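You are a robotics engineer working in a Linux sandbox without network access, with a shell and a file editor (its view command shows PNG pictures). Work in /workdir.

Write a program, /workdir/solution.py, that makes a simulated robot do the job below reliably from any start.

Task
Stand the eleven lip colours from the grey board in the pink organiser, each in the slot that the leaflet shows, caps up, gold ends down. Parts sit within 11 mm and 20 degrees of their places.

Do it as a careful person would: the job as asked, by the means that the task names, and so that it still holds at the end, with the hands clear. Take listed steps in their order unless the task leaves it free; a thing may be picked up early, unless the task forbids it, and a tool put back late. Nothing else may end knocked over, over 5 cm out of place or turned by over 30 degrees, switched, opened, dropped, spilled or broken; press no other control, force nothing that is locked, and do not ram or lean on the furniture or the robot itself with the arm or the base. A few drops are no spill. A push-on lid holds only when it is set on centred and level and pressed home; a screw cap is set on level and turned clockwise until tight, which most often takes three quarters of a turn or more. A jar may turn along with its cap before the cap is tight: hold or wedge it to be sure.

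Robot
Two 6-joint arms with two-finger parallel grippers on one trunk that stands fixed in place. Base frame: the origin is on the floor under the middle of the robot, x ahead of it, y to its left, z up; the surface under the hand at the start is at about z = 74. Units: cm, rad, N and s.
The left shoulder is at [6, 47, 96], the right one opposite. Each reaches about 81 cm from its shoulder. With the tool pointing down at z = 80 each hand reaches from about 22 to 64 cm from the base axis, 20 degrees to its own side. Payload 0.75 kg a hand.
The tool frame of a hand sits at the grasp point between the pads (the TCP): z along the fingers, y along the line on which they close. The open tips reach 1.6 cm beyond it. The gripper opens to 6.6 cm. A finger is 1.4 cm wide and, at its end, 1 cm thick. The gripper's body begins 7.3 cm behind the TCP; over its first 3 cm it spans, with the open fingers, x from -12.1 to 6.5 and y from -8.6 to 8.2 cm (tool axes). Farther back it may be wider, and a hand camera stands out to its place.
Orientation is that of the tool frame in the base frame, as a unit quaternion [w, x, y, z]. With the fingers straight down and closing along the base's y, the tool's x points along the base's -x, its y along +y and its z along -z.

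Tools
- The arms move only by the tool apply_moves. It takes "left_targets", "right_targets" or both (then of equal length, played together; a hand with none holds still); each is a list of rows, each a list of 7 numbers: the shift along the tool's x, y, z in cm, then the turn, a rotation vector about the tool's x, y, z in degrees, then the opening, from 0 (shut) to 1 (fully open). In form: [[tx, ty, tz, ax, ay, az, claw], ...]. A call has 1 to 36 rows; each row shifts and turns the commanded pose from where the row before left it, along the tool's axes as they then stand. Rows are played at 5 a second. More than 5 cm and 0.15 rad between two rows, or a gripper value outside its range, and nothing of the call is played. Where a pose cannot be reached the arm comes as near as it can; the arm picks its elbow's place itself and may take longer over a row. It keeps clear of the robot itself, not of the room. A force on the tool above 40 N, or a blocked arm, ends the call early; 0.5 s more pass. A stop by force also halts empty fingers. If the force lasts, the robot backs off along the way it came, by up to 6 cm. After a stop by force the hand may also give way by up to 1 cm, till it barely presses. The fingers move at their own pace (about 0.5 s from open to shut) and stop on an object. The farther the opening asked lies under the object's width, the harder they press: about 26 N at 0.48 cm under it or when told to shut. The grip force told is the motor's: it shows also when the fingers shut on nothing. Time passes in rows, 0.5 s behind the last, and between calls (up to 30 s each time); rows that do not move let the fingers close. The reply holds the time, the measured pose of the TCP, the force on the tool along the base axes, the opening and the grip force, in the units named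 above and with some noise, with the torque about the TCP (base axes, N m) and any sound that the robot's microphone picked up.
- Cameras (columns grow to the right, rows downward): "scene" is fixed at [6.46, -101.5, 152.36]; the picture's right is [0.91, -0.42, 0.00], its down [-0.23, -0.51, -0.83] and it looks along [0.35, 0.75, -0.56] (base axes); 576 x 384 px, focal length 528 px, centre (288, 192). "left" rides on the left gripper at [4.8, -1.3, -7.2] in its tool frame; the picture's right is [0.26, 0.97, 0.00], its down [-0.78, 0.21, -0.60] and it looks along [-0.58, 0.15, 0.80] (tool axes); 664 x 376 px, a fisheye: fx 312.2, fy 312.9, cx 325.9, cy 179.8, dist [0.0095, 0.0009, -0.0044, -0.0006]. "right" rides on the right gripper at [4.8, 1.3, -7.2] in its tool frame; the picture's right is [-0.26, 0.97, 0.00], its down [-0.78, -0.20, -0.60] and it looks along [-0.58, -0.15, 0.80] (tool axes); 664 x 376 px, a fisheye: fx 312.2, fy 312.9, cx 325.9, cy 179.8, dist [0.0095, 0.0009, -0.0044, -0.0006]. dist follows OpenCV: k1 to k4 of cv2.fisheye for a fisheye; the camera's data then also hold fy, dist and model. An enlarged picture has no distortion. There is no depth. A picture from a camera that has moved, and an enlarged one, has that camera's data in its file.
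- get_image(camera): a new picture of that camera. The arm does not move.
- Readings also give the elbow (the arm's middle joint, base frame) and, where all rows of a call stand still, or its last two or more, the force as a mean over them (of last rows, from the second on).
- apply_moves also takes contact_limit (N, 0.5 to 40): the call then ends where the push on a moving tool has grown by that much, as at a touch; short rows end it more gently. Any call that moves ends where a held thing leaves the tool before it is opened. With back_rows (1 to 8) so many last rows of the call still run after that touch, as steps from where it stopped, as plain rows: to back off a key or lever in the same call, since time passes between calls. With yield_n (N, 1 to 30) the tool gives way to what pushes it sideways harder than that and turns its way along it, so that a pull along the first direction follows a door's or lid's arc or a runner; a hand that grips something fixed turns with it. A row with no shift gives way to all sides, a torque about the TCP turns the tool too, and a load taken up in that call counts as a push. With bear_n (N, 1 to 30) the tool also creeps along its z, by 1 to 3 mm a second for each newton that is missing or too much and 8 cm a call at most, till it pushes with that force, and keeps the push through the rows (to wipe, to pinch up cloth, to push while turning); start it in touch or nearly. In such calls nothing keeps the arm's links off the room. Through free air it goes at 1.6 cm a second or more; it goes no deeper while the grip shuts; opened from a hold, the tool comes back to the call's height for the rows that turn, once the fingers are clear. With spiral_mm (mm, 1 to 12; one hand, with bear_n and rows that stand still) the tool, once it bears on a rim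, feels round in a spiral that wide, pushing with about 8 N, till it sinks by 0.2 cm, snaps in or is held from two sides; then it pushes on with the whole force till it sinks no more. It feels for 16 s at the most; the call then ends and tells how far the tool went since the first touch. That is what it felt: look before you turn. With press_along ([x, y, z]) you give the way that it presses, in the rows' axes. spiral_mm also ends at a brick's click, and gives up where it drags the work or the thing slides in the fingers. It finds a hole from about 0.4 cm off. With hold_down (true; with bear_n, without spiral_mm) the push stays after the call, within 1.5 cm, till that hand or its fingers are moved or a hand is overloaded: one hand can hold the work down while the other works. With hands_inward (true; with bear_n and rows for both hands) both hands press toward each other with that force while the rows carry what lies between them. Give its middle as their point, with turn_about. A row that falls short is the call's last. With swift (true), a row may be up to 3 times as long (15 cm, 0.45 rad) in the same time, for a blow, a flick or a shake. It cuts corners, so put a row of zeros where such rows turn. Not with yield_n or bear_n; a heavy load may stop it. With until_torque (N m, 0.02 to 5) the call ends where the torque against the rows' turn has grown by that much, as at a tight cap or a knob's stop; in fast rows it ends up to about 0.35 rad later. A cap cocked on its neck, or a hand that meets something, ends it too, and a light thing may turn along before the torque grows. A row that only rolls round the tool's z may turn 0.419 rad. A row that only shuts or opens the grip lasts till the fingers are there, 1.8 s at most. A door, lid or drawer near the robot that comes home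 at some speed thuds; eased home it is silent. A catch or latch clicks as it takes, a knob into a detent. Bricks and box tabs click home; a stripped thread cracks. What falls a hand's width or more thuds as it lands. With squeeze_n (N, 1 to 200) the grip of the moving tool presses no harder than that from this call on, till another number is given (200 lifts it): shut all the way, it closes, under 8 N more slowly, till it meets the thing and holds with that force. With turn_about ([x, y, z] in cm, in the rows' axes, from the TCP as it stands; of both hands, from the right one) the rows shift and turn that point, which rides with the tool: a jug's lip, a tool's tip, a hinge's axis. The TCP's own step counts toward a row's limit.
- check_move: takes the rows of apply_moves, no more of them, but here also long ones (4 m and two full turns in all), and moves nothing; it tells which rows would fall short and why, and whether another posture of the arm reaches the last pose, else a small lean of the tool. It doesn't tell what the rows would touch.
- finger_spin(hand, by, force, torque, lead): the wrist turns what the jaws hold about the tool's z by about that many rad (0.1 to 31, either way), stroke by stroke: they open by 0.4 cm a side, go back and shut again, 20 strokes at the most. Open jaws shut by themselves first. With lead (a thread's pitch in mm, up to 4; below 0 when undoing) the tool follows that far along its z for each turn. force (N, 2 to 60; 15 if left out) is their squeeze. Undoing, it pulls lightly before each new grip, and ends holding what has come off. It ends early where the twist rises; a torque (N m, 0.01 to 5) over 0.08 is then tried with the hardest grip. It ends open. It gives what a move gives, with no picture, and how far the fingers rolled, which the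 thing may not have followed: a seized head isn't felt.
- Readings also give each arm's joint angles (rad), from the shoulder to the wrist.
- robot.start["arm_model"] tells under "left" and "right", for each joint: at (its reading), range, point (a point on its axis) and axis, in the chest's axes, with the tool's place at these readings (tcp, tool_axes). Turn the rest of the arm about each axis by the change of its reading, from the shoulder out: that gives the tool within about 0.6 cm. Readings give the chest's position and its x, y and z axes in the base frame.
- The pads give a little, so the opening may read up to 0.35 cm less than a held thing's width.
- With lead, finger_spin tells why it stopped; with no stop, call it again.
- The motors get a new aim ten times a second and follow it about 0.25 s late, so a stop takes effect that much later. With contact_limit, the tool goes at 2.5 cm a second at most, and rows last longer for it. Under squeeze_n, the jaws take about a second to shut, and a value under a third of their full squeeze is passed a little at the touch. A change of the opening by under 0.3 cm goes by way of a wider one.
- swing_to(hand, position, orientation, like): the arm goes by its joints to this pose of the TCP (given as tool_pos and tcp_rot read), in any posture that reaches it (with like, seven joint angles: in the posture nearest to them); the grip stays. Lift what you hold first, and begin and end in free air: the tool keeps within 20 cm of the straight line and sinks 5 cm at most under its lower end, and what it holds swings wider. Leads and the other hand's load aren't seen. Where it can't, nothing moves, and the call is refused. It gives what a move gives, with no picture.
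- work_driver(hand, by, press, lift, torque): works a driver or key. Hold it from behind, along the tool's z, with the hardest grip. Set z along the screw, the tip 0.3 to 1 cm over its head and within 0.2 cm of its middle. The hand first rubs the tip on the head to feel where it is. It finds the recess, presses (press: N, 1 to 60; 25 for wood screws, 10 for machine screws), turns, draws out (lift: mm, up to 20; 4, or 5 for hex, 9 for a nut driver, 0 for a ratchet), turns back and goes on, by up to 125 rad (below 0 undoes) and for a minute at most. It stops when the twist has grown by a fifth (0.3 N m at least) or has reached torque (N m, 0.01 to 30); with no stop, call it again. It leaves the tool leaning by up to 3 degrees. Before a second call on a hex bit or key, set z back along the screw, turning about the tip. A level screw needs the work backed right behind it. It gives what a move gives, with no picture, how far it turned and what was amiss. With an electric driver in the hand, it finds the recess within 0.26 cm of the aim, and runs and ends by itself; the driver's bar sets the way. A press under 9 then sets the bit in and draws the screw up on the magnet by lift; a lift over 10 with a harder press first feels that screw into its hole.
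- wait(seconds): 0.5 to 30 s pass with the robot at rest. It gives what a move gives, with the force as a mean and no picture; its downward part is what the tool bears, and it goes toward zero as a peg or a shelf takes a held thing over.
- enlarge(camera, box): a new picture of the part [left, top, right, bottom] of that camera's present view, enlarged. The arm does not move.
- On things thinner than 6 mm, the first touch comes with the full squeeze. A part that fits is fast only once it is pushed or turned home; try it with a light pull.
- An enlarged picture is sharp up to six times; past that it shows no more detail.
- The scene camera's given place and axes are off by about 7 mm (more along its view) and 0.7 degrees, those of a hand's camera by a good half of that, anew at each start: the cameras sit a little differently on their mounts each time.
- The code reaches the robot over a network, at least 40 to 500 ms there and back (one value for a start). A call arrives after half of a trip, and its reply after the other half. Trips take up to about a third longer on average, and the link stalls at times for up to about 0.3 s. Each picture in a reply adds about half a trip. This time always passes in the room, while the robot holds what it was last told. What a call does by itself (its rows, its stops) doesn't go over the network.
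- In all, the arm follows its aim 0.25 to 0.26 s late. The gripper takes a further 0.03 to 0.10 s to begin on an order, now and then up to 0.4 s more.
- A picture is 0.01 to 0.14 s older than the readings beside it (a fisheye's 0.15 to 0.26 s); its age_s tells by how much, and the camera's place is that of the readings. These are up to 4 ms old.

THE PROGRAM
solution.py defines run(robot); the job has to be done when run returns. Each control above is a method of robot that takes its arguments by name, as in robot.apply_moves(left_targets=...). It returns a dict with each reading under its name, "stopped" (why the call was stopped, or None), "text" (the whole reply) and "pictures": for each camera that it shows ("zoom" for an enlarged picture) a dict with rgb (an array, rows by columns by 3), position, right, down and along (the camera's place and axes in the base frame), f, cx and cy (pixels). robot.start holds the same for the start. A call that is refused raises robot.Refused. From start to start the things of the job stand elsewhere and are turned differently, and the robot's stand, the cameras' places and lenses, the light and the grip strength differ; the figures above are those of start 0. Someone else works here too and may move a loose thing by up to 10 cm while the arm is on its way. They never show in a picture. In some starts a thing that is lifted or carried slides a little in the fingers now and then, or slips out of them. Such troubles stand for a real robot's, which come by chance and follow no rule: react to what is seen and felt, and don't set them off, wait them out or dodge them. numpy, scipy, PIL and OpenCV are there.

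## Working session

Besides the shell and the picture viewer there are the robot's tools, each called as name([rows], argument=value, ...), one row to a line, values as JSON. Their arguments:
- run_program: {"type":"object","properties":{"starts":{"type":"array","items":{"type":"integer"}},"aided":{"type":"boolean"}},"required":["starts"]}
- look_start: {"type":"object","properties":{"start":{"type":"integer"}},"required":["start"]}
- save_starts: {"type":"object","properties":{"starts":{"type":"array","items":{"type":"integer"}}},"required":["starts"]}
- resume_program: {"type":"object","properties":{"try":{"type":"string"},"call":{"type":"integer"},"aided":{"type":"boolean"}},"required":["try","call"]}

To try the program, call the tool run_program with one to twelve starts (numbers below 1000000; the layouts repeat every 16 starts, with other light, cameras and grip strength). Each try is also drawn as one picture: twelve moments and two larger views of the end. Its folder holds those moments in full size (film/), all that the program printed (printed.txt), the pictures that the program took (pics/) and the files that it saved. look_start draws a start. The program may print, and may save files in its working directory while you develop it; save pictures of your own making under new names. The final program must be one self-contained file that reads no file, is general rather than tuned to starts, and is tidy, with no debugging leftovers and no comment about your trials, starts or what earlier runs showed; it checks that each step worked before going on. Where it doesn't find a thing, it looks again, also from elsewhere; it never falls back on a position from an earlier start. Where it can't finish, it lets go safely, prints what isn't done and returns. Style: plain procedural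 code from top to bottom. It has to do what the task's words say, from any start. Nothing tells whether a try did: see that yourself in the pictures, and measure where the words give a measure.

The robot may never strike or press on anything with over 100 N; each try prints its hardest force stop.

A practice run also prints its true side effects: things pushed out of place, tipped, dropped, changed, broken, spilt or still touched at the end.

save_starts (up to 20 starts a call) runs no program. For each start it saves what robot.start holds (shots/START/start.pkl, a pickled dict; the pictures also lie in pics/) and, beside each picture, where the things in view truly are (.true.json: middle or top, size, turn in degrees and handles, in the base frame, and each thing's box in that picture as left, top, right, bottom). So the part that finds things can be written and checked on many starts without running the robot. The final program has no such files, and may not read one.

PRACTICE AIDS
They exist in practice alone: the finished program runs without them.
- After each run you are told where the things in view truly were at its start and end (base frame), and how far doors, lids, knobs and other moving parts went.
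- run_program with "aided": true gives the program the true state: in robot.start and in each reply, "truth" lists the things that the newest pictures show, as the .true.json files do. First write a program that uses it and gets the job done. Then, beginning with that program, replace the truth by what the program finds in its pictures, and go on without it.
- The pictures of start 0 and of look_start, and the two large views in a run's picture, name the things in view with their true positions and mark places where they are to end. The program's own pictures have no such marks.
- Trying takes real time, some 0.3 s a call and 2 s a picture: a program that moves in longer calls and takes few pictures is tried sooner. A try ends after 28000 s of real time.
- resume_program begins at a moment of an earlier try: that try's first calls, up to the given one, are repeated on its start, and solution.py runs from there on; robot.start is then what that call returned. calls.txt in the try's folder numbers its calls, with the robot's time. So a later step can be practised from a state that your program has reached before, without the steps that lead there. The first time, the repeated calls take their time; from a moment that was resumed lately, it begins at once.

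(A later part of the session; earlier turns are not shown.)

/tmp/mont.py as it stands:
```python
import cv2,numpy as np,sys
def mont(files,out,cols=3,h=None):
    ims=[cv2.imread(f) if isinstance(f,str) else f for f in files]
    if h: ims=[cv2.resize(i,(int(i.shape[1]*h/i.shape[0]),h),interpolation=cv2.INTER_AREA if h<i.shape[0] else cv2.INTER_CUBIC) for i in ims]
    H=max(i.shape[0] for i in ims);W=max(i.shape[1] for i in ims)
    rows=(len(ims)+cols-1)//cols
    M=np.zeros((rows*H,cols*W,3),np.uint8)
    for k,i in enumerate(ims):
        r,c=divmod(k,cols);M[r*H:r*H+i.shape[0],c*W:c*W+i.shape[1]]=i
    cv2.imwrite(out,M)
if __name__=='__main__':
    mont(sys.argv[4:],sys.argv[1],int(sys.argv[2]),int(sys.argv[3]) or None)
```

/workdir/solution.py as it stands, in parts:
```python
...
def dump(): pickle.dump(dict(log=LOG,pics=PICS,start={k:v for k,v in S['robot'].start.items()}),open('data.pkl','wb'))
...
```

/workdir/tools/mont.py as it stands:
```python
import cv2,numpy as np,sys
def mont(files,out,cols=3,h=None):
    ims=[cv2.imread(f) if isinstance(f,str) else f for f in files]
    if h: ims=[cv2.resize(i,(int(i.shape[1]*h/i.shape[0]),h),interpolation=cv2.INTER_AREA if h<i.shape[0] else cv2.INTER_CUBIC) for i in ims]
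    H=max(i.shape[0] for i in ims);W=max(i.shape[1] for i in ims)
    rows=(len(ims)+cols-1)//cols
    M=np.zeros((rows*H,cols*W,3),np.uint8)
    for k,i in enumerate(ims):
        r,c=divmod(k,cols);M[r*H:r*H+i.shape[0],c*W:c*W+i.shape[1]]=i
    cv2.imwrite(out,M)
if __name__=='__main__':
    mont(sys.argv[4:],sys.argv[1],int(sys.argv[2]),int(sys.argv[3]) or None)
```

```bash
cd /workdir && cat > src/a_kin.py <<'E'
"""Stand eleven lip colours in the stepped organiser, as its leaflet shows.

Each part is taken by its cap with slanted fingers, turned upright and lowered into its slot. A part that cannot be
taken like that where it lies is first laid down somewhere better. The arms are calibrated against the organiser's
rims, as their own cameras see them. All that is known of the world is kept in the dict w.
"""
import cv2
import numpy as np
from scipy.spatial.transform import Rotation

# ---------------------------------------------------------------- geometry and kinematics
HANDS = ("right", "left")
SIDE = {"right": 1, "left": -1}
X, Y, Z = 0, 1, 2
UP = np.array([0.0, 0.0, 1.0])
JOINT_LOW = np.array([-3.054, -1.815, 0.035, -3.054, -1.833, -3.054])
JOINT_HIGH = np.array([3.054, 1.222, 3.107, 3.054, 2.199, 3.054])
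UPPER_ARM = np.array([5.955, 0.0, 30.0])
FOREARM, HAND_LENGTH = 30.0, 20.0
WRIST_TO_TOOL = np.array([[0.0, 0.0, 1.0], [0.0, 1.0, 0.0], [-1.0, 0.0, 0.0]])
FULL_OPENING = 6.6


def norm(v):
    return np.linalg.norm(v, axis=-1)


def unit(v):
    return v / (norm(v)[..., None] + 1e-12)


def rot(axis, angle):
    """Rotation about a coordinate axis; for an array of angles, an array of matrices."""
    i, j = (axis + 1) % 3, (axis + 2) % 3
    R = np.zeros(np.shape(angle) + (3, 3))
    R[..., axis, axis] = 1
    R[..., i, i] = R[..., j, j] = np.cos(angle)
    R[..., j, i] = np.sin(angle)
    R[..., i, j] = -np.sin(angle)
    return R


def rot_vec(v):
    return cv2.Rodrigues(np.asarray(v, float))[0]


def vec_of(R):
    return Rotation.from_matrix(R).as_rotvec()


def heading(angle):
    return rot(Z, angle)[..., X]


def heading_of(v):
    return np.arctan2(v[..., Y], v[..., X])


def placed(points, p, R):
    """Points given in a frame, for one pose of that frame or an array of poses."""
    return p[..., None, :] + points @ np.swapaxes(R, -1, -2)


def grid(*axes):
    return np.stack(np.meshgrid(*axes, indexing="ij"), -1).reshape(-1, len(axes))


def shoulder(hand):
    return np.array([6.0, -47.0 * SIDE[hand], 96.0])


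def forward(hand, q):
    """Place and axes of the tool at the six joint angles q."""
    s, q = SIDE[hand], np.transpose(q)
    waist = rot(Z, s * q[0])
    forearm = waist @ rot(Y, q[1] + q[2] - np.pi / 2)
    wrist = shoulder(hand) + waist @ rot(Y, q[1]) @ UPPER_ARM + FOREARM * forearm[..., X]
    R = forearm @ rot(X, s * q[3]) @ rot(Y, q[4]) @ rot(X, s * q[5]) @ WRIST_TO_TOOL
    return wrist + HAND_LENGTH * R[..., Z], R


def inverse(hand, p, R):
    """Joint angles (elbow up, wrist not flipped) for a tool pose; beyond the arm's length the elbow is straight."""
    s = SIDE[hand]
    wrist = p - HAND_LENGTH * R[..., Z] - shoulder(hand)
    a, b = norm(UPPER_ARM), FOREARM
    d = np.clip(norm(wrist), 5, a + b - 1e-3)
    turn, rise = heading_of(wrist), np.arcsin(unit(wrist)[..., Z])
    lift = np.arctan2(UPPER_ARM[Z], UPPER_ARM[X]) - rise - np.arccos((a * a + d * d - b * b) / (2 * a * d))
    pitch = np.arccos((b * b + d * d - a * a) / (2 * b * d)) - rise
    M = rot(Y, -pitch) @ rot(Z, -turn) @ R @ WRIST_TO_TOOL.T
    return np.stack([s * turn, lift, pitch - lift + np.pi / 2, s * np.arctan2(M[..., 1, 0], -M[..., 2, 0]),
                     np.arccos(np.clip(M[..., 0, 0], -1, 1)), s * np.arctan2(M[..., 0, 1], M[..., 0, 2])], -1)


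def strain(hand, p, R):
    """What a pose costs the arm: 0 if easy, more if stretched or with a straight wrist, infinite out of range."""
    q = inverse(hand, p, R)
    elbow, bend, rolls = q[..., 2], q[..., 4], np.abs(q[..., [3, 5]])
    inside = np.all((q > JOINT_LOW + 0.12) & (q < JOINT_HIGH - 0.12), -1) & (elbow > 0.6) & (bend > 0.28)
    cost = np.maximum(0.9 - elbow, 0) + np.maximum(0.5 - bend, 0) + np.maximum(rolls - [2.4, 2.75], 0).sum(-1)
    return np.where(inside, 0.5 * cost, np.inf)


def robust_fit(miss, x, mean, covariance, noise, tolerance):
    """Values near the mean that make miss(x) small, where misses beyond the tolerance count little; and their covariance."""
    prior = np.linalg.inv(covariance)
    for _ in range(3):
        r = miss(x)
        J = np.column_stack([(miss(x + step) - r) / 1e-4 for step in 1e-4 * np.eye(len(x))])
        weight = 1 / (1 + (r / tolerance) ** 2) / noise ** 2
        information = prior + J.T @ (J * weight[:, None])
        x = x - np.linalg.solve(information, J.T @ (weight * r) + prior @ (x - mean))
    return x, np.linalg.inv(information)
E
cat > src/b_parts.py <<'E'


# ---------------------------------------------------------------- the things of the job
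PITCH, WALL, SLOT_DEPTH = 2.7, 0.3, 3.0
RIM = (3.4, 4.6, 5.8)  # rim heights of the front, middle and back row
BOARD_HALF = np.array([14.5, 29.0])
# length, radius, length of the lower part (coloured body or gold end), where the cap begins, row
KINDS = {"gloss": (10.6, 0.9, 6.9, 7.2, 2), "tint": (8.8, 0.9, 5.65, 5.95, 1), "lipstick": (7.5, 1.0, 3.0, 3.0, 0)}
# The leaflet's steps; each row from left to right, seen from the low front.
LEAFLET = (("gloss", ("red", "yellow", "purple", "green")),
           ("tint", ("blue", "orange", "pink", "teal")),
           ("lipstick", ("black", "white", None, "brown")))
# w["estimate"] holds, for each arm, the errors of its joints and of its camera's mount, then the organiser's pose.
ARM_ERRORS = {"right": slice(0, 12), "left": slice(12, 24)}
ORGANISER = slice(24, 28)


def leaflet_parts():
    """One record a lip colour: 'foot' is its lower end, 'axis' points from there to the cap."""
    parts = []
    for kind, colours in LEAFLET:
        length, radius, lower, cap, row = KINDS[kind]
        for column, colour in enumerate(colours):
            if colour:
                paint = {"gloss": (colour, "white"), "tint": (colour, "black"), "lipstick": ("gold", colour)}[kind]
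                parts.append(dict(name=f"{colour} {kind}", kind=kind, length=length, radius=radius, lower=lower,
                                  cap=cap, paint=paint, row=row, column=column, state="lost", foot=None, axis=None))
    return parts


def middle(part):
    return part["foot"] + part["axis"] * part["length"] / 2


def organiser_pose(w):
    pose = w["estimate"][ORGANISER]
    return pose[:3], rot(Z, pose[3])


def board_height(w):
    return w["estimate"][ORGANISER][Z]


def slot_mouth(w, part):
    """Middle of the part's slot at the height of its rim."""
    place, R = organiser_pose(w)
    return place + R @ [(part["column"] - 1.5) * PITCH, (part["row"] - 1) * PITCH, RIM[part["row"]]]


def stood(w, part):
    """A copy of the part that stands in its slot."""
    return dict(part, state="standing", foot=slot_mouth(w, part) - SLOT_DEPTH * UP, axis=UP)


def on_board(w, points):
    """Points in the board's axes: x away from the robot, y to the left, z above the felt."""
    x, y, turn = w["board"]
    return (points - [x, y, board_height(w)]) @ rot(Z, turn)


def from_board(w, points):
    x, y, turn = w["board"]
    return points @ rot(Z, -turn) + [x, y, board_height(w)]


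# ---------------------------------------------------------------- clearance
def box_points(low, high, step):
    points = grid(*[np.linspace(a, b, int(np.ceil((b - a) / step)) + 1) for a, b in zip(low, high)])
    return points[np.any((points == low) | (points == high), axis=1)]


def finger_section(z):
    """Extent of a finger at z in the tool frame: least x, greatest x, thickness."""
    return (np.interp(z, [-7.3, -4.7, 1.6], [-2.9, -3.15, -0.6]),
            np.interp(z, [-7.3, -4.8, -3.5, 1.6], [2.0, 2.5, 1.5, 0.6]),
            np.interp(z, [-4.0, 1.6], [2.7, 0.7]))


def finger_points(gap):
    points = []
    for z in (1.6, 0.8, 0, -0.8, -1.8, -3, -4.5, -6):
        low, high, thick = finger_section(z)
        points += [(x, side * (gap / 2 + y), z) for x in np.linspace(low, high, 3) for y in (0, thick) for side in (1, -1)]
    return np.array(points)


BODY = np.vstack([box_points([-3.6, -8.4, -10.5], [2.9, 8.4, -7.3], 2.2),  # the bar that carries the fingers
                  box_points([3.6, -2.6, -9.6], [6.3, 2.6, -7.2], 2.7),  # the hand camera
                  box_points([-3.5, -3.5, -24], [3.5, 3.5, -11], 4.4),  # motor and wrist
                  [(x, y, z) for y in (-2.2, 0, 2.2) for x, z in  # the bracket on the other side
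                   ((-12.1, -12.1), (-10.9, -9.9), (-9, -10.7), (-7.1, -11.3), (-5, -11), (-8.4, -14))]])


def rod_points(part):
    return part["foot"][..., None, :] + np.linspace(0, part["length"], 9)[:, None] * part["axis"][..., None, :]


def rod_distance(points, part):
    d = points - middle(part)
    along = d @ part["axis"]
    across = np.sqrt(np.maximum((d * d).sum(-1) - along ** 2, 0)) - part["radius"]
    along = np.abs(along) - part["length"] / 2
    return np.minimum(np.maximum(across, along), 0) + np.hypot(np.maximum(across, 0), np.maximum(along, 0))


def organiser_distance(w, points):
    place, R = organiser_pose(w)
    local = (points - place) @ R
    nearest = np.inf
    for row, height in enumerate(RIM):
        d = np.abs(local - [0, (row - 1) * PITCH, 0]) - [2 * PITCH + WALL / 2, (PITCH + WALL) / 2, height]
        nearest = np.minimum(nearest, norm(np.maximum(d, 0)) + np.minimum(d.max(-1), 0))
    return nearest


def room_distance(w, points):
    """Distance to the space kept for the leaflet behind the board and for the things beside it."""
    x, y, z = on_board(w, points).T
    leaflet = np.maximum((BOARD_HALF[X] + 4 + 0.7 * z - x) * 0.82, z - 27)
    left = np.maximum(BOARD_HALF[Y] + 4.5 - y, z - 9 - np.clip(y - BOARD_HALF[Y] - 4.5, 0, 7))
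    right = np.maximum(BOARD_HALF[Y] + 5 + y, z - 4)
    return np.minimum(leaflet, np.minimum(left, right))


def clearance(w, points, but=None):
    """Distance from each point to the nearest thing but the board and the given part; true up to 4 cm."""
    flat = points.reshape(-1, 3)
    nearest = room_distance(w, flat)

    def within(corners, margin):
        index = np.flatnonzero(flat[:, Z] < corners[:, Z].max() + margin)
        for axis in (Y, X):
            value = flat[index, axis]
            index = index[(value > corners[:, axis].min() - margin) & (value < corners[:, axis].max() + margin)]
        return index

    near = within(organiser_pose(w)[0][None], 11)
    nearest[near] = np.minimum(nearest[near], organiser_distance(w, flat[near]))
    for part in w["parts"]:
        if part["state"] in ("lying", "standing") and not (but and part["name"] == but["name"]):
            near = within(rod_points(part), 5)
            nearest[near] = np.minimum(nearest[near], rod_distance(flat[near], part))
    return nearest.reshape(points.shape[:-1])


def hand_clearance(w, p, R, gap, but=None):
    """Least room round the fingers, and round the rest of the hand, which must also clear the board."""
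    body = placed(BODY, p, R)
    return (clearance(w, placed(finger_points(gap), p, R), but).min(-1),
            np.minimum(clearance(w, body), body[..., Z] - board_height(w)).min(-1))
E
cat > src/c_move.py <<'E'


# ---------------------------------------------------------------- moving
# Friction makes each joint rest short of its command, by about this much after a move down and after a move up its range.
USUAL_LAG = np.array([[-0.002, -0.026, -0.010, -0.003, -0.005, -0.003], [0.002, 0.013, 0.003, 0.003, 0.005, 0.004]])
PARKED = np.array([0.55, -0.55, 2.05, 0.0, 1.6, 0.0])


def pose_read(reply, hand):
    w, x, y, z = reply[hand + "_tcp_rot"]
    return np.array(reply[hand + "_tool_pos"]), Rotation.from_quat([x, y, z, w]).as_matrix()


def note(w, reply):
    for hand in HANDS:
        w[hand].update(q=inverse(hand, *pose_read(reply, hand)), gap=reply[hand + "_gripper_width"],
                       force=np.array(reply[hand + "_wrist_force"]))
    return reply


def tool_pose(w, hand, q=None):
    """Where the tool truly is at these joint readings, or at the last ones."""
    return forward(hand, (w[hand]["q"] if q is None else q) + w["estimate"][ARM_ERRORS[hand]][:6])


def joints_for(w, hand, p, R):
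    return inverse(hand, p, R) - w["estimate"][ARM_ERRORS[hand]][:6]


def rest(w, hand):
    """Command the pose in which the arm is, so that the command is known again."""
    arm = w[hand]
    p, R = forward(hand, arm["q"])
    x, y, z, s = Rotation.from_matrix(R).as_quat()
    arm["command"] = arm["q"].copy()
    note(w, w["robot"].swing_to(hand=hand, position=p.tolist(), orientation=[s, x, y, z],
                                like=np.insert(arm["q"], 2, 0).tolist()))


def rows_through(hand, commands, opening, pace):
    rows = []
    for a, b in zip(commands, commands[1:]):
        p, R = forward(hand, np.linspace(a, b, 6))
        length, turn = norm(np.diff(p, axis=0)).sum(), norm(vec_of(np.swapaxes(R[:-1], 1, 2) @ R[1:])).sum()
        if np.any(a != b):
            p, R = forward(hand, np.linspace(a, b, 2 + int(max(length / pace, turn / 0.125, np.abs(b - a).max() / 0.14))))
            rows += [[*(R[i].T @ (p[i + 1] - p[i])), *np.degrees(vec_of(R[i].T @ R[i + 1])), opening] for i in range(len(p) - 1)]
    return np.array(rows).tolist()


def follow(w, hand, path, pace=3.5):
    """Move through joint readings, commanding each joint ahead by its lag. False if the move was stopped."""
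    arm = w[hand]
    path = np.vstack([arm["q"], path])
    commands, going = [arm["command"]], np.zeros(6)
    for a, b in zip(path, path[1:]):
        moves = np.abs(b - a) > 2e-4
        lag = np.where(b > a, arm["lag"][1], arm["lag"][0])
        turns_back = moves & (np.sign(b - a) != going) & ((a + lag - commands[-1]) * np.sign(b - a) > 0.004)
        commands.append(np.where(turns_back, a + lag, commands[-1]))
        commands.append(np.clip(np.where(moves, b + lag, commands[-1]), JOINT_LOW + 0.02, JOINT_HIGH - 0.02))
        going = np.where(moves, np.sign(b - a), going)
    rows = rows_through(hand, commands, arm["opening"], pace)
    for first in range(0, len(rows), 36):
        if note(w, w["robot"].apply_moves(**{hand + "_targets": rows[first:first + 36]}))["stopped"]:
            rest(w, hand)
            return False
    arm["command"] = commands[-1]
    for side, way in enumerate((-1, 1)):
        seen = np.clip(arm["command"] - arm["q"], USUAL_LAG[side] - 0.02, USUAL_LAG[side] + 0.02)
        arm["lag"][side] = np.where(going == way, seen, arm["lag"][side])
    return True


def line(w, hand, start, end):
    """Joint readings along the straight way from one tool pose to another."""
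    turn = vec_of(end[1] @ start[1].T)
    shares = np.linspace(0, 1, 2 + int(max(norm(end[0] - start[0]) / 2.5, norm(turn) / 0.1)))[1:, None]
    return joints_for(w, hand, start[0] + shares * (end[0] - start[0]), Rotation.from_rotvec(shares * turn).as_matrix() @ start[1])


def shift(w, hand, step, pace=2.0):
    p, R = tool_pose(w, hand)
    return follow(w, hand, line(w, hand, (p, R), (p + step, R)), pace)


def nudge(w, hand, point, target):
    """Bring a point of the tool to the target with the arm's first three joints; the wrist stays as it is."""
    q = w[hand]["q"].copy()
    for _ in range(3):
        p, R = tool_pose(w, hand, q + 1e-4 * np.eye(6)[:4] * [1, 1, 1, 0, 0, 0])
        at = p + R @ point
        q[:3] += np.linalg.solve((at[:3] - at[3]).T / 1e-4, target - at[3])
    return follow(w, hand, q, 1.5)


def set_gap(w, hand, gap):
    arm = w[hand]
    arm["opening"] = gap / FULL_OPENING
    note(w, w["robot"].apply_moves(**{hand + "_targets": [[0, 0, 0, 0, 0, 0, arm["opening"]]]}))


def path_clearance(w, hand, path):
    """Least room round the hand and what it holds, at many points along a path of joint readings."""
    arm = w[hand]
    dense = np.vstack([np.linspace(a, b, 2 + int(np.abs(b - a).max() / 0.04)) for a, b in zip(path, path[1:])])
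    p, R = tool_pose(w, hand, dense)
    outline = [finger_points(arm["gap"]), BODY]
    if arm["held"]:
        outline.append(rod_points(arm["held"]))
    points = placed(np.vstack(outline), p, R)
    return np.minimum(clearance(w, points), points[..., Z] - board_height(w)).min(-1)


def travel(w, hand, goal):
    """Go to joint readings by a way that keeps clear of things: direct, or up and over. False if it did not get there."""
    ends = np.array([w[hand]["q"], goal])
    p, R = tool_pose(w, hand, ends)
    inward = unit((shoulder(hand) - p) * [1, 1, 0])
    best = None
    for rise, arch, draw_in in ((0, 0, 0), (4, 0, 0), (4, 5, 0), (8, 4, 3), (12, 6, 6), (16, 8, 10)):
        raised = joints_for(w, hand, p + rise * UP + draw_in * inward, R)
        between = raised.mean(0)
        between[1] -= arch / 50
        path = np.array([ends[0], raised[0], between, raised[1], ends[1]] if rise else ends)
        if rise and (np.any(raised[:, 2] < 0.45) or np.any(raised[:, 4] < 0.2) or np.abs(raised - ends).max() > 1.2
                     or np.any((raised < JOINT_LOW + 0.05) | (raised > JOINT_HIGH - 0.05))):
            continue
        room = path_clearance(w, hand, path)
        spare = room.min() - min(3.0, room[0] - 0.2, room[-1] - 0.2)
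        if not best or spare > best[0]:
            best = (spare, path)
        if spare >= 0:
            break
    return follow(w, hand, best[1][1:])


def park(w, hand):
    if np.abs(w[hand]["q"] - PARKED).max() > 0.1:
        travel(w, hand, PARKED)


def use(w, hand):
    """Get the other hand out of this one's way."""
    park(w, HANDS[1 - HANDS.index(hand)])
E
cat > src/d_cam.py <<'E'


# ---------------------------------------------------------------- cameras
def camera_mount(hand):
    return np.array([4.83, 1.28 * SIDE[hand], -7.235])


def picture_axes(picture):
    return np.column_stack([picture[name] for name in ("right", "down", "along")])


def camera_pose(w, hand, q, errors=None):
    """Where the hand's camera truly is at these joint readings."""
    errors = w["estimate"][ARM_ERRORS[hand]] if errors is None else errors
    p, R = forward(hand, q + errors[:6])
    return p + R @ (camera_mount(hand) + errors[9:12]), R @ w[hand]["camera_axes"] @ rot_vec(errors[6:9])


def aim(w, view):
    view["position"], view["axes"] = camera_pose(w, view["hand"], view["q"])
    return view


def pixels(lens, local):
    """Pixels of points given in the camera's axes."""
    sideways, depth = local[..., :2], local[..., 2:]
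    if lens.get("model") != "fisheye":
        return sideways / np.maximum(depth, 0.1) * lens["f"] + [lens["cx"], lens["cy"]]
    radius = norm(sideways)[..., None] + 1e-9
    angle = np.arctan2(radius, depth)
    bent = angle * np.polyval([*lens["dist"][::-1], 1], np.minimum(angle, 1.3) ** 2)
    return sideways / radius * bent * [lens["f"], lens["fy"]] + [lens["cx"], lens["cy"]]


def project(view, points):
    return pixels(view, (points - view["position"]) @ view["axes"])


def take_view(w, hand, point=None, half_box=None):
    """A picture from the hand's camera; with a point, the enlarged part round it."""
    arm = w[hand]
    if point is None:
        picture = w["robot"].get_image(camera=hand)["pictures"][hand]
    else:
        position, axes = camera_pose(w, hand, arm["q"])
        size = np.array(arm["lens"]["rgb"].shape[1::-1])
        centre = np.clip(pixels(arm["lens"], (point - position) @ axes), half_box, size - half_box).astype(int)
        box = np.concatenate([centre - half_box, centre + half_box]).tolist()
        picture = w["robot"].enlarge(camera=hand, box=box)["pictures"]["zoom"]
    R = picture_axes(picture) @ arm["camera_axes"].T
    arm["q"] = inverse(hand, picture["position"] - arm["camera_offset"] - R @ camera_mount(hand), R)
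    return aim(w, dict(picture, hand=hand, q=arm["q"], gap=arm["gap"]))


def sample(image, at):
    """The image at these pixels; not a number outside it."""
    flat = at.reshape(len(at), -1, 2).astype(np.float32)
    values = cv2.remap(image, flat, None, cv2.INTER_LINEAR, borderValue=(np.nan,) * 3)
    return values.reshape(at.shape[:-1] + image.shape[2:])


def in_picture(view, points, margin=4):
    at = project(view, points)
    return np.all((at > margin) & (at < np.array(view["rgb"].shape[1::-1]) - margin), -1)


def behind_fingers(w, view, points):
    """Which points the hand's own fingers, or the part between them, hide from its camera."""
    p, R = tool_pose(w, view["hand"], view["q"])
    eye, local = (view["position"] - p) @ R, (points - p) @ R
    ray = unit(local - eye)
    hidden = np.zeros(points.shape[:-1], bool)
    for z in np.arange(-4.8, 1.9, 0.6):
        way = (z - eye[Z]) / np.maximum(ray[..., Z], 1e-3)
        x, y = eye[X] + way * ray[..., X], np.abs(eye[Y] + way * ray[..., Y]) - view["gap"] / 2
        low, high, thick = finger_section(z)
        hidden |= (local[..., Z] > z) & (x > low - 0.1) & (x < high + 0.1) & (y > -0.08) & (y < thick + 0.1)
    return hidden


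def behind_things(w, view, points, but=None):
    """Which points the organiser or a part hides from the camera."""
    ray = points[:, None] + unit(view["position"] - points)[:, None] * np.arange(0.7, 14, 0.6)[:, None]
    hidden = organiser_distance(w, ray).min(1) < -0.05
    for part in w["parts"]:
        if part["state"] != "lost" and not (but and part["name"] == but["name"]):
            hidden |= rod_distance(ray, part).min(1) < (0.35 if part["state"] == "standing" else 0.15)
    return hidden


def viewpoints(w, hand, point, distance, tilts=(0, 15, 30)):
    """Joint readings that aim the camera at the point from this distance, and the cost of each."""
    tilt, bearing, roll = np.radians(grid(tilts, np.arange(0, 360, 45), np.arange(0, 360, 30))).T
    axes = rot(Z, bearing) @ rot(Y, np.pi - tilt) @ rot(Z, roll) @ rot(X, np.radians(-12))  # clear of the fingers
    R = axes @ w[hand]["camera_axes"].T
    p = point - distance * (rot(Z, bearing) @ rot(Y, np.pi - tilt))[..., Z] - R @ camera_mount(hand)
    cost = strain(hand, p, R) + tilt
    p, R, cost = p[cost < np.inf], R[cost < np.inf], cost[cost < np.inf]
    free = np.minimum(*hand_clearance(w, p, R, w[hand]["gap"])) > 3.5
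    return joints_for(w, hand, p[free], R[free]), cost[free]


def look_at(w, hand, point, distance):
    """A picture of the point from above, or None if this hand cannot get one."""
    use(w, hand)
    q, cost = viewpoints(w, hand, point, distance, (0, 15, 30, 45))
    if not len(q):
        return None
    travel(w, hand, q[np.argmin(cost + 0.1 * np.abs(q - w[hand]["q"]).max(1))])
    return take_view(w, hand)


def top_view(view, image, height, area, scale):
    """The image as seen from above on a level plane over the area (x0, y0, x1, y1); rows go along x. Also the points."""
    x, y = np.arange(area[0], area[2], 1 / scale), np.arange(area[1], area[3], 1 / scale)
    points = grid(x, y, [height]).reshape(len(x), len(y), 3)
    return sample(image, project(view, points)), points


def blur(image, sigma):
    return cv2.GaussianBlur(image, (0, 0), sigma)
E
cat > src/e_org.py <<'E'


# ---------------------------------------------------------------- finding the organiser, and calibrating against it
WORK_AREA = (22, -42, 74, 38)
ARM_DOUBT = np.r_[np.radians([0.8, 0.8, 0.8, 3, 3, 3, 0.5, 0.5, 0.5]), 0.35, 0.35, 0.35]
ARM_DRIFT = np.r_[np.radians([0.02, 0.02, 0.02, 0.05, 0.05, 0.05]), np.zeros(6)]
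VIEW_DOUBT = np.r_[np.radians([0.12] * 3), [0.025] * 3]  # of a single picture's pose


def rim_model():
    """Points on the middle of the organiser's rims, with the direction of the rim at each and its row."""
    shares = (0.23, 0.41, 0.59, 0.77)
    rims = [((i - 2 + t) * PITCH, (j - 1.5) * PITCH, RIM[min(j, 2)], 1, 0, 0) for j in range(4) for i in range(4) for t in shares]
    rims += [((i - 2) * PITCH, (j - 1.5 + t) * PITCH, RIM[j], 0, 1, 0) for j in range(3) for i in range(5) for t in shares]
    return np.hsplit(np.array(rims), 2)


RIM_POINTS, RIM_WAYS = rim_model()


def log_brightness(view):
    return np.log(view["rgb"].astype(np.float32).mean(2) + 10)


def ridge_image(brightness, per_cm):
    """High on thin bright bands, such as the rims."""
    return np.clip(blur(brightness, 0.13 * per_cm) - blur(brightness, 0.42 * per_cm), -0.15, 0.15)


def find_rims(view, brightness, points, ways, reach):
    """Pixel of the rim near each point, searched across it; the direction across; and how plain the rim is there."""
    at = project(view, points)
    along = project(view, points + 0.2 * ways) - at
    across = unit(along)[:, ::-1] * [-1, 1]
    half = np.abs(((project(view, points + WALL / 2 * np.cross(UP, ways)) - at) * across).sum(1))[:, None]
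    steps = np.arange(-reach, reach + 0.01, 0.5)

    def level(offset):
        centre = at[:, None] + (steps + offset)[..., None] * across[:, None]
        return np.mean([sample(brightness, centre + k * along[:, None]) for k in (-1, -0.5, 0, 0.5, 1)], 0)

    rise, fall = level(1.2 - half) - level(-1.2 - half), level(half - 1.2) - level(half + 1.2)
    offset, strength = peaks(np.minimum(rise, fall) + 0.3 * (rise + fall), steps)
    return at + offset[:, None] * across, across, strength


def peaks(scores, steps):
    """Place and height of the maximum in each row of scores."""
    scores = np.nan_to_num(scores)
    rows, best = np.arange(len(scores)), np.argmax(scores[:, 1:-1], 1) + 1
    before, top, after = scores[rows, best - 1], scores[rows, best], scores[rows, best + 1]
    return steps[best] + (steps[1] - steps[0]) * np.clip((before - after) / (2 * (before - 2 * top + after) - 1e-9), -1, 1), top


def fit_organiser(w, view):
    """Fit the estimate to the rims in a view. Gives (share of the rims in view that were found, estimate, covariance)."""
    hand = view["hand"]
    mean = np.r_[w["estimate"], np.zeros(6)]
    covariance = np.diag(np.r_[np.zeros(28), VIEW_DOUBT ** 2])
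    covariance[:28, :28] = w["covariance"]

    def posed(x):
        position, axes = camera_pose(w, hand, view["q"], x[ARM_ERRORS[hand]])
        camera = dict(view, position=position + x[31:34], axes=axes @ rot_vec(x[28:31]))
        return camera, x[ORGANISER][:3], rot(Z, x[ORGANISER][3])

    def seen_at(x, points):
        camera, place, R = posed(x)
        return project(camera, placed(points, place, R))

    camera, place, R = posed(mean)
    points = placed(RIM_POINTS, place, R)
    open_to_view = in_picture(camera, points) & ~behind_fingers(w, camera, points) & ~behind_things(w, camera, points)
    if open_to_view.sum() < 20:
        return 0, w["estimate"], w["covariance"]
    model, ways = RIM_POINTS[open_to_view], RIM_WAYS[open_to_view]
    per_cm = norm(seen_at(mean, model + 0.1 * ways) - seen_at(mean, model)).mean() / 0.1
    brightness = log_brightness(view)

    # Slide and turn the whole pattern over the picture, as far as the estimate is in doubt.
    expected = seen_at(mean, model)
    slope = np.array([(seen_at(mean + step, model[:1]) - expected[:1])[0] / 1e-4 for step in 1e-4 * np.eye(34)])
    doubt = np.clip(3 * np.sqrt(np.diag(slope.T @ covariance @ slope).max()) / per_cm, 0.9, 6)
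    slides = grid(*[np.arange(-doubt, doubt + 0.01, 0.15)] * 2) * per_cm
    ridges = ridge_image(brightness, per_cm)
    best = (-np.inf, expected)
    for turn in np.radians(np.arange(-4, 5) * min(2.5, doubt)):
        turned = seen_at(mean, model @ rot(Z, turn))[None] + slides[:, None]
        match = np.nan_to_num(sample(ridges, turned)).mean(1)
        if match.max() > best[0]:
            best = (match.max(), turned[match.argmax()])
    x, _ = robust_fit(lambda x: (seen_at(x, model[::5]) - best[1][::5]).ravel(), mean, mean, covariance, 0.1 * per_cm, 1e3)

    brightness = blur(brightness, 0.8)
    for reach in np.array([0.55, 0.35, 0.2, 0.15]) * per_cm:
        camera, place, R = posed(x)
        found, across, strength = find_rims(camera, brightness, placed(model, place, R), ways @ R.T, max(reach, 2.5))
        plain = strength > 0.08
        if plain.sum() < 12:
            return 0, w["estimate"], w["covariance"]

        def miss(x):
            return ((seen_at(x, model[plain]) - found[plain]) * across[plain]).sum(1)

        x, spread = robust_fit(miss, x, mean, covariance, 0.05 * per_cm, reach / 5)
    hits = np.zeros(len(model), bool)
    hits[plain] = np.abs(miss(x)) < max(0.8, 0.05 * per_cm)
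    share = min(hits[ways[:, axis] == 1].sum() / (np.sum(ways[:, axis] == 1) + 2) for axis in (X, Y))
    return share, x[:28], spread[:28, :28]


def accept(w, view, estimate, covariance):
    w["estimate"], w["covariance"] = estimate, covariance
    aim(w, view)
    for part in w["parts"]:
        if part["state"] == "standing":
            part.update(stood(w, part))


def sight_organiser(w, view, may_have_moved=0.01):
    """Improve the estimate with a view of the organiser. False if it is not seen where it is expected."""
    drift = np.zeros(28)
    drift[ARM_ERRORS[view["hand"]]] = ARM_DRIFT
    drift[ORGANISER] = may_have_moved * np.array([1, 1, 0, 0.15])
    w["covariance"] = w["covariance"] + np.diag(drift ** 2)
    share, estimate, covariance = fit_organiser(w, view)
    if share > 0.45:
        accept(w, view, estimate, covariance)
    return share > 0.45


def search_organiser(w, view):
    """Look for the pattern of rims all over a view, in every heading. True if it is found."""
    scale, half = 5, 38
    brightness = log_brightness(view)
    ridges = []
    for height in RIM:
        top, points = top_view(view, brightness, board_height(w) + height, WORK_AREA, scale)
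        ridges.append(np.nan_to_num(ridge_image(top, 1.3 * scale)))
    guesses = []
    for turn in np.radians(np.arange(0, 360, 5)):
        match = 0
        for height, image in zip(RIM, ridges):
            cells = np.round(RIM_POINTS[RIM_POINTS[:, Z] == height] @ rot(Z, -turn) * scale).astype(int) + half
            pattern = np.zeros((2 * half + 1,) * 2, np.float32)
            pattern[cells[:, X], cells[:, Y]] = 1
            match = match + cv2.filter2D(image, -1, pattern, borderType=cv2.BORDER_CONSTANT)
        guesses.append((match.max(), *points.reshape(-1, 3)[match.argmax(), :2], turn))
    guesses = [guess for i, guess in enumerate(guesses) if guess[0] >= max(guesses[i - 1][0], guesses[(i + 1) % len(guesses)][0])]
    covariance = w["covariance"].copy()
    loose = [24, 25, 27]
    covariance[loose, :] = covariance[:, loose] = 0
    covariance[loose, loose] = 4, 4, 0.03
    fits = []
    for _, x, y, turn in sorted(guesses, reverse=True)[:4]:
        trial = dict(w, estimate=np.r_[w["estimate"][:24], x, y, board_height(w), turn], covariance=covariance)
        trial["parts"] = [stood(trial, part) for part in w["parts"] if part["state"] == "standing"]
        fits.append(fit_organiser(trial, view))
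    share, estimate, covariance = max(fits, key=lambda fit: fit[0])
    if share > 0.55:
        accept(w, view, estimate, covariance)
    return share > 0.55


def locate_organiser(w):
    """Find the organiser afresh, from one place after another, and confirm it from above. True if that worked."""
    for hand, x, y in (("right", 45, -5), ("left", 45, 3), ("right", 45, -17), ("left", 45, 15), ("right", 36, -5), ("left", 54, 0)):
        view = look_at(w, hand, np.array([x, y, board_height(w) + 4]), 31)
        if view and search_organiser(w, view):
            view = look_at(w, hand, organiser_pose(w)[0] + 4.5 * UP, 25)
            if view and search_organiser(w, view):
                return True
    return False


def calibrate(w, hand):
    """Sight the organiser from postures as unlike each other as may be. True if enough sightings worked."""
    use(w, hand)
    visited, sighted = [], 0
    for distance in (25, 19, 23, 18, 22, 18, 21, 19, 24, 20):
        q, cost = viewpoints(w, hand, organiser_pose(w)[0] + 4.5 * UP, distance, (0, 20, 35, 48) if sighted else (0, 20))
        if not len(q):
            continue
        novelty = np.min([norm((q - old) * [2, 2, 2, 1, 2, 0.6]) for old in visited], 0) if visited else -cost
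        visited.append(q[np.argmax(novelty - 0.25 * np.abs(q - w[hand]["q"]).max(1) - 0.3 * cost)])
        travel(w, hand, visited[-1])
        view = take_view(w, hand)
        sighted += sight_organiser(w, view) or search_organiser(w, view)
        if sighted == 7:
            break
    return sighted >= 4
E
cat > src/y_start.py <<'E'


# ---------------------------------------------------------------- the job
def begin(robot):
    w = dict(robot=robot, parts=leaflet_parts(), board=np.array([47.0, -3.0, 0.0]))
    w["estimate"] = np.r_[np.zeros(24), 45, -3, 74.8, 0]
    w["covariance"] = np.diag(np.r_[ARM_DOUBT, ARM_DOUBT, 10, 10, 0.3, 3] ** 2)
    for hand in HANDS:
        p, R = pose_read(robot.start, hand)
        picture = robot.start["pictures"][hand]
        w[hand] = dict(lens=picture, camera_axes=R.T @ picture_axes(picture), lag=USUAL_LAG.copy(), opening=1.0, held=None,
                       camera_offset=picture["position"] - p - R @ camera_mount(hand))
    note(w, robot.start)
    for hand in HANDS:
        rest(w, hand)
    return w
E
mkdir -p dev && cat > dev/hook.py <<'E'


# ================= development only
import pickle as _pk, time as _tm, copy as _cp
_D = dict(views=[], calls=[], notes=[], n=0)
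_LOGF = open("log.txt", "w")
def say(*a):
    print(f"[{_D['n']}]", *[np.round(x, 2) if isinstance(x, (np.ndarray, float, np.floating)) else x for x in a], file=_LOGF, flush=True)
def _lite(w):
    return _cp.deepcopy({k: ({a: b for a, b in v.items() if a != "lens"} if k in HANDS else v) for k, v in w.items() if k != "robot"})
class _Proxy:
    def __init__(s, r): s.r = r; s.start = r.start; s.Refused = r.Refused
    def __getattr__(s, name):
        def call(**k):
            try: out = getattr(s.r, name)(**k)
            except s.r.Refused as e:
                say("REFUSED", name, e); raise
            _D["n"] += 1
            _D["calls"].append(dict(n=_D["n"], name=name, k=k, r={a: b for a, b in out.items() if a not in ("pictures",)}))
            if out.get("truth"): _D["truth"] = {**_D.get("truth", {}), **{t["name"]: t for t in (out["truth"]["things"] if isinstance(out["truth"], dict) else out["truth"])}}
            if out.get("stopped"): say("STOPPED", out["stopped"])
            snd = [l for l in out.get("text", "").split("\n") if "sound" in l.lower() or "heard" in l.lower()]
            if snd: say("SOUND", snd)
            return out
        return call
_take_view = take_view
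def take_view(w, *a, **k):
    v = _take_view(w, *a, **k); v["n"] = _D["n"]
    _D["views"].append(dict(n=_D["n"], view={a: b for a, b in v.items() if a != "rgb"}, w=_lite(w), zoom=v.get("model") != "fisheye", truth=_cp.deepcopy(_D.get("truth"))))
    return v
def _spy(name, show):
    f = globals().get(name)
    if f is None: return
    def g(*a, **k):
        t = _tm.process_time(); out = f(*a, **k); say(name, *show(a, out), f"{_tm.process_time()-t:.1f}s"); return out
    globals()[name] = g
_spy("fit_organiser", lambda a, o: (float(o[0]), o[1][24:27], float(np.degrees(o[1][27]))))
_spy("calibrate", lambda a, o: (a[1], o, np.degrees(a[0]["estimate"][ARM_ERRORS[a[1]]][:9]), a[0]["estimate"][ARM_ERRORS[a[1]]][9:]))
_run = run
def run(robot):
    try: _run(_Proxy(robot))
    finally:
        _D["start"] = {k: v for k, v in robot.start.items()}
        _pk.dump(_D, open("data.pkl", "wb"))
E
cat > tools/build.sh <<'E'
#!/bin/bash
# usage: build.sh            -> final program;  build.sh dev [extra.py] -> with logging hooks
cd /workdir
if [ "$1" = dev ]; then cat src/*.py $2 dev/hook.py > solution.py; else cat src/*.py > solution.py; fi
python -c "import ast;ast.parse(open('solution.py').read())" && wc -l solution.py
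E
chmod +x tools/build.sh; mkdir -p old; mv src/e_plan.py old/e_plan_v1.py
cat > dev/t_survey.py <<'E'

def run(robot):
    w = begin(robot)
    use(w, "right")
    ok = locate_organiser(w); say("located", ok)
    if not ok: return
    for hand in HANDS:
        calibrate(w, hand)
        s = SIDE[hand]
        for x, y in ((47, -4 - 12 * s), (40, -4 - 22 * s), (54, -4 - 22 * s)):
            v = look_at(w, hand, np.array([x, y, 75.7]), 29)
            say("survey", hand, x, y, v is not None)
    _D["final"] = _lite(w)
    print(np.round(w["estimate"][24:27], 2), np.degrees(w["estimate"][27]))
E
tools/build.sh dev dev/t_survey.py
```

```text
795 solution.py
```

run_program(starts=[1], aided=true)

```text
start 1: the program ran to its end; ended at 128 s after 54 calls; force stops 0; side effects: none; picture: runs/008_start1/film.png
truly, at the start (base frame, cm): pink stepped organiser middle [32.2, -8.4, 77.7], turned 2.0 degrees; red lip gloss middle [36.8, -30.3, 75.7], turned -100.0 degrees; yellow lip gloss middle [53.0, 10.4, 75.7], turned -87.0 degrees; purple lip gloss middle [38.5, -0.2, 75.7], turned 78.0 degrees; green lip gloss middle [50.4, -25.5, 75.7], turned 91.0 degrees; blue lip tint middle [48.9, -37.1, 75.7], turned -104.0 degrees; orange lip tint middle [39.0, 11.6, 75.7], turned -104.0 degrees; pink lip tint middle [52.5, -1.4, 75.7], turned -96.0 degrees; teal lip tint middle [36.1, -24.2, 75.7], turned -83.0 degrees; black lipstick middle [39.2, 5.6, 75.8], turned -89.0 degrees; white lipstick middle [34.7, -36.5, 75.8], turned 74.0 degrees; brown lipstick middle [52.3, 4.4, 75.8], turned 97.0 degrees; lilac t-shirt middle [54.8, 34.8, 78.8]; white washing basket middle [52.5, 34.0, 78.5], turned 180.0 degrees; grey felt board middle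 [44.2, -12.8, 74.4], turned -94.0 degrees
truly, at the end (base frame, cm): pink stepped organiser middle [32.2, -8.4, 77.7], turned 2.0 degrees; red lip gloss middle [36.8, -30.3, 75.7], turned -100.0 degrees; yellow lip gloss middle [53.0, 10.4, 75.7], turned -87.0 degrees; purple lip gloss middle [38.5, -0.2, 75.7], turned 78.0 degrees; green lip gloss middle [50.4, -25.5, 75.7], turned 91.0 degrees; blue lip tint middle [48.9, -37.1, 75.7], turned -104.0 degrees; orange lip tint middle [39.0, 11.6, 75.7], turned -104.0 degrees; pink lip tint middle [52.5, -1.4, 75.7], turned -96.0 degrees; teal lip tint middle [36.1, -24.2, 75.7], turned -83.0 degrees; black lipstick middle [39.2, 5.6, 75.8], turned -89.0 degrees; white lipstick middle [34.7, -36.5, 75.8], turned 74.0 degrees; brown lipstick middle [52.3, 4.4, 75.8], turned 97.0 degrees; lilac t-shirt middle [54.8, 34.8, 78.8]; white washing basket middle [52.5, 34.0, 78.5], turned 180.0 degrees
[32.15 -8.19 74.7 ] 1.9697056681912242
```

```bash
cd /workdir; cat runs/008_start1/log.txt; python tools/mont.py /tmp/m.png 4 250 $(ls runs/008_start1/pics/*.png | tail -22)
```

```text
[5] fit_organiser 0.62 [32.34 -5.29 74.8 ] 0.94 0.6s
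[5] fit_organiser 0.44 [32.83 -7.51 74.9 ] 181.37 0.4s
[5] fit_organiser 0.21 [33.49 -6.84 74.73] 274.65 0.4s
[5] fit_organiser 0.06 [ 37.21 -19.5   74.8 ] 257.27 0.4s
[7] fit_organiser 0.81 [32.06 -8.06 74.56] 6.89 0.6s
[7] fit_organiser 0.27 [34.07 -9.51 74.71] 90.82 0.5s
[7] fit_organiser 0.13 [32.35 -2.78 74.71] 183.23 0.5s
[7] fit_organiser 0.27 [31.45 -7.11 74.75] 272.09 0.5s
[7] located True
[9] fit_organiser 0.9 [31.89 -7.92 74.49] 6.87 0.2s
[12] fit_organiser 0.89 [31.94 -8.05 74.47] 3.63 0.3s
[14] fit_organiser 0.92 [31.79 -7.81 75.06] 1.81 0.2s
[16] fit_organiser 0.96 [31.78 -7.9  74.88] 1.93 0.2s
[19] fit_organiser 0.9 [31.75 -7.87 74.87] 1.82 0.2s
[21] fit_organiser 0.82 [31.74 -7.86 74.85] 1.84 0.2s
[24] fit_organiser 0.91 [31.75 -7.91 74.87] 2.33 0.2s
[24] calibrate right True [-0.25 -0.06 -0.37  2.63  0.77 -1.48 -0.02  0.32  0.35] [ 0.22 -0.44 -0.5 ] 1.8s
[26] survey right 47 -16 True
[28] survey right 40 -26 True
[30] survey right 54 -26 True
[33] fit_organiser 0.97 [32.07 -8.11 74.86] 1.86 0.6s
[36] fit_organiser 0.92 [32.12 -8.15 74.86] 1.79 0.2s
[38] fit_organiser 0.97 [32.21 -8.22 74.83] 1.69 0.2s
[40] fit_organiser 0.87 [32.14 -8.2  74.81] 2.03 0.2s
[43] fit_organiser 0.79 [32.15 -8.2  74.74] 2.02 0.2s
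[45] fit_organiser 0.94 [32.14 -8.19 74.73] 1.98 0.2s
[47] fit_organiser 0.97 [32.15 -8.19 74.7 ] 1.97 0.2s
[47] calibrate left True [ 0.29  0.22 -0.1  -1.59  0.85  1.11 -0.01 -0.13 -0.17] [ 0.48  0.08 -0.06] 2.2s
[50] survey left 47 8 True
[52] survey left 40 18 True
[54] survey left 54 18 True
```

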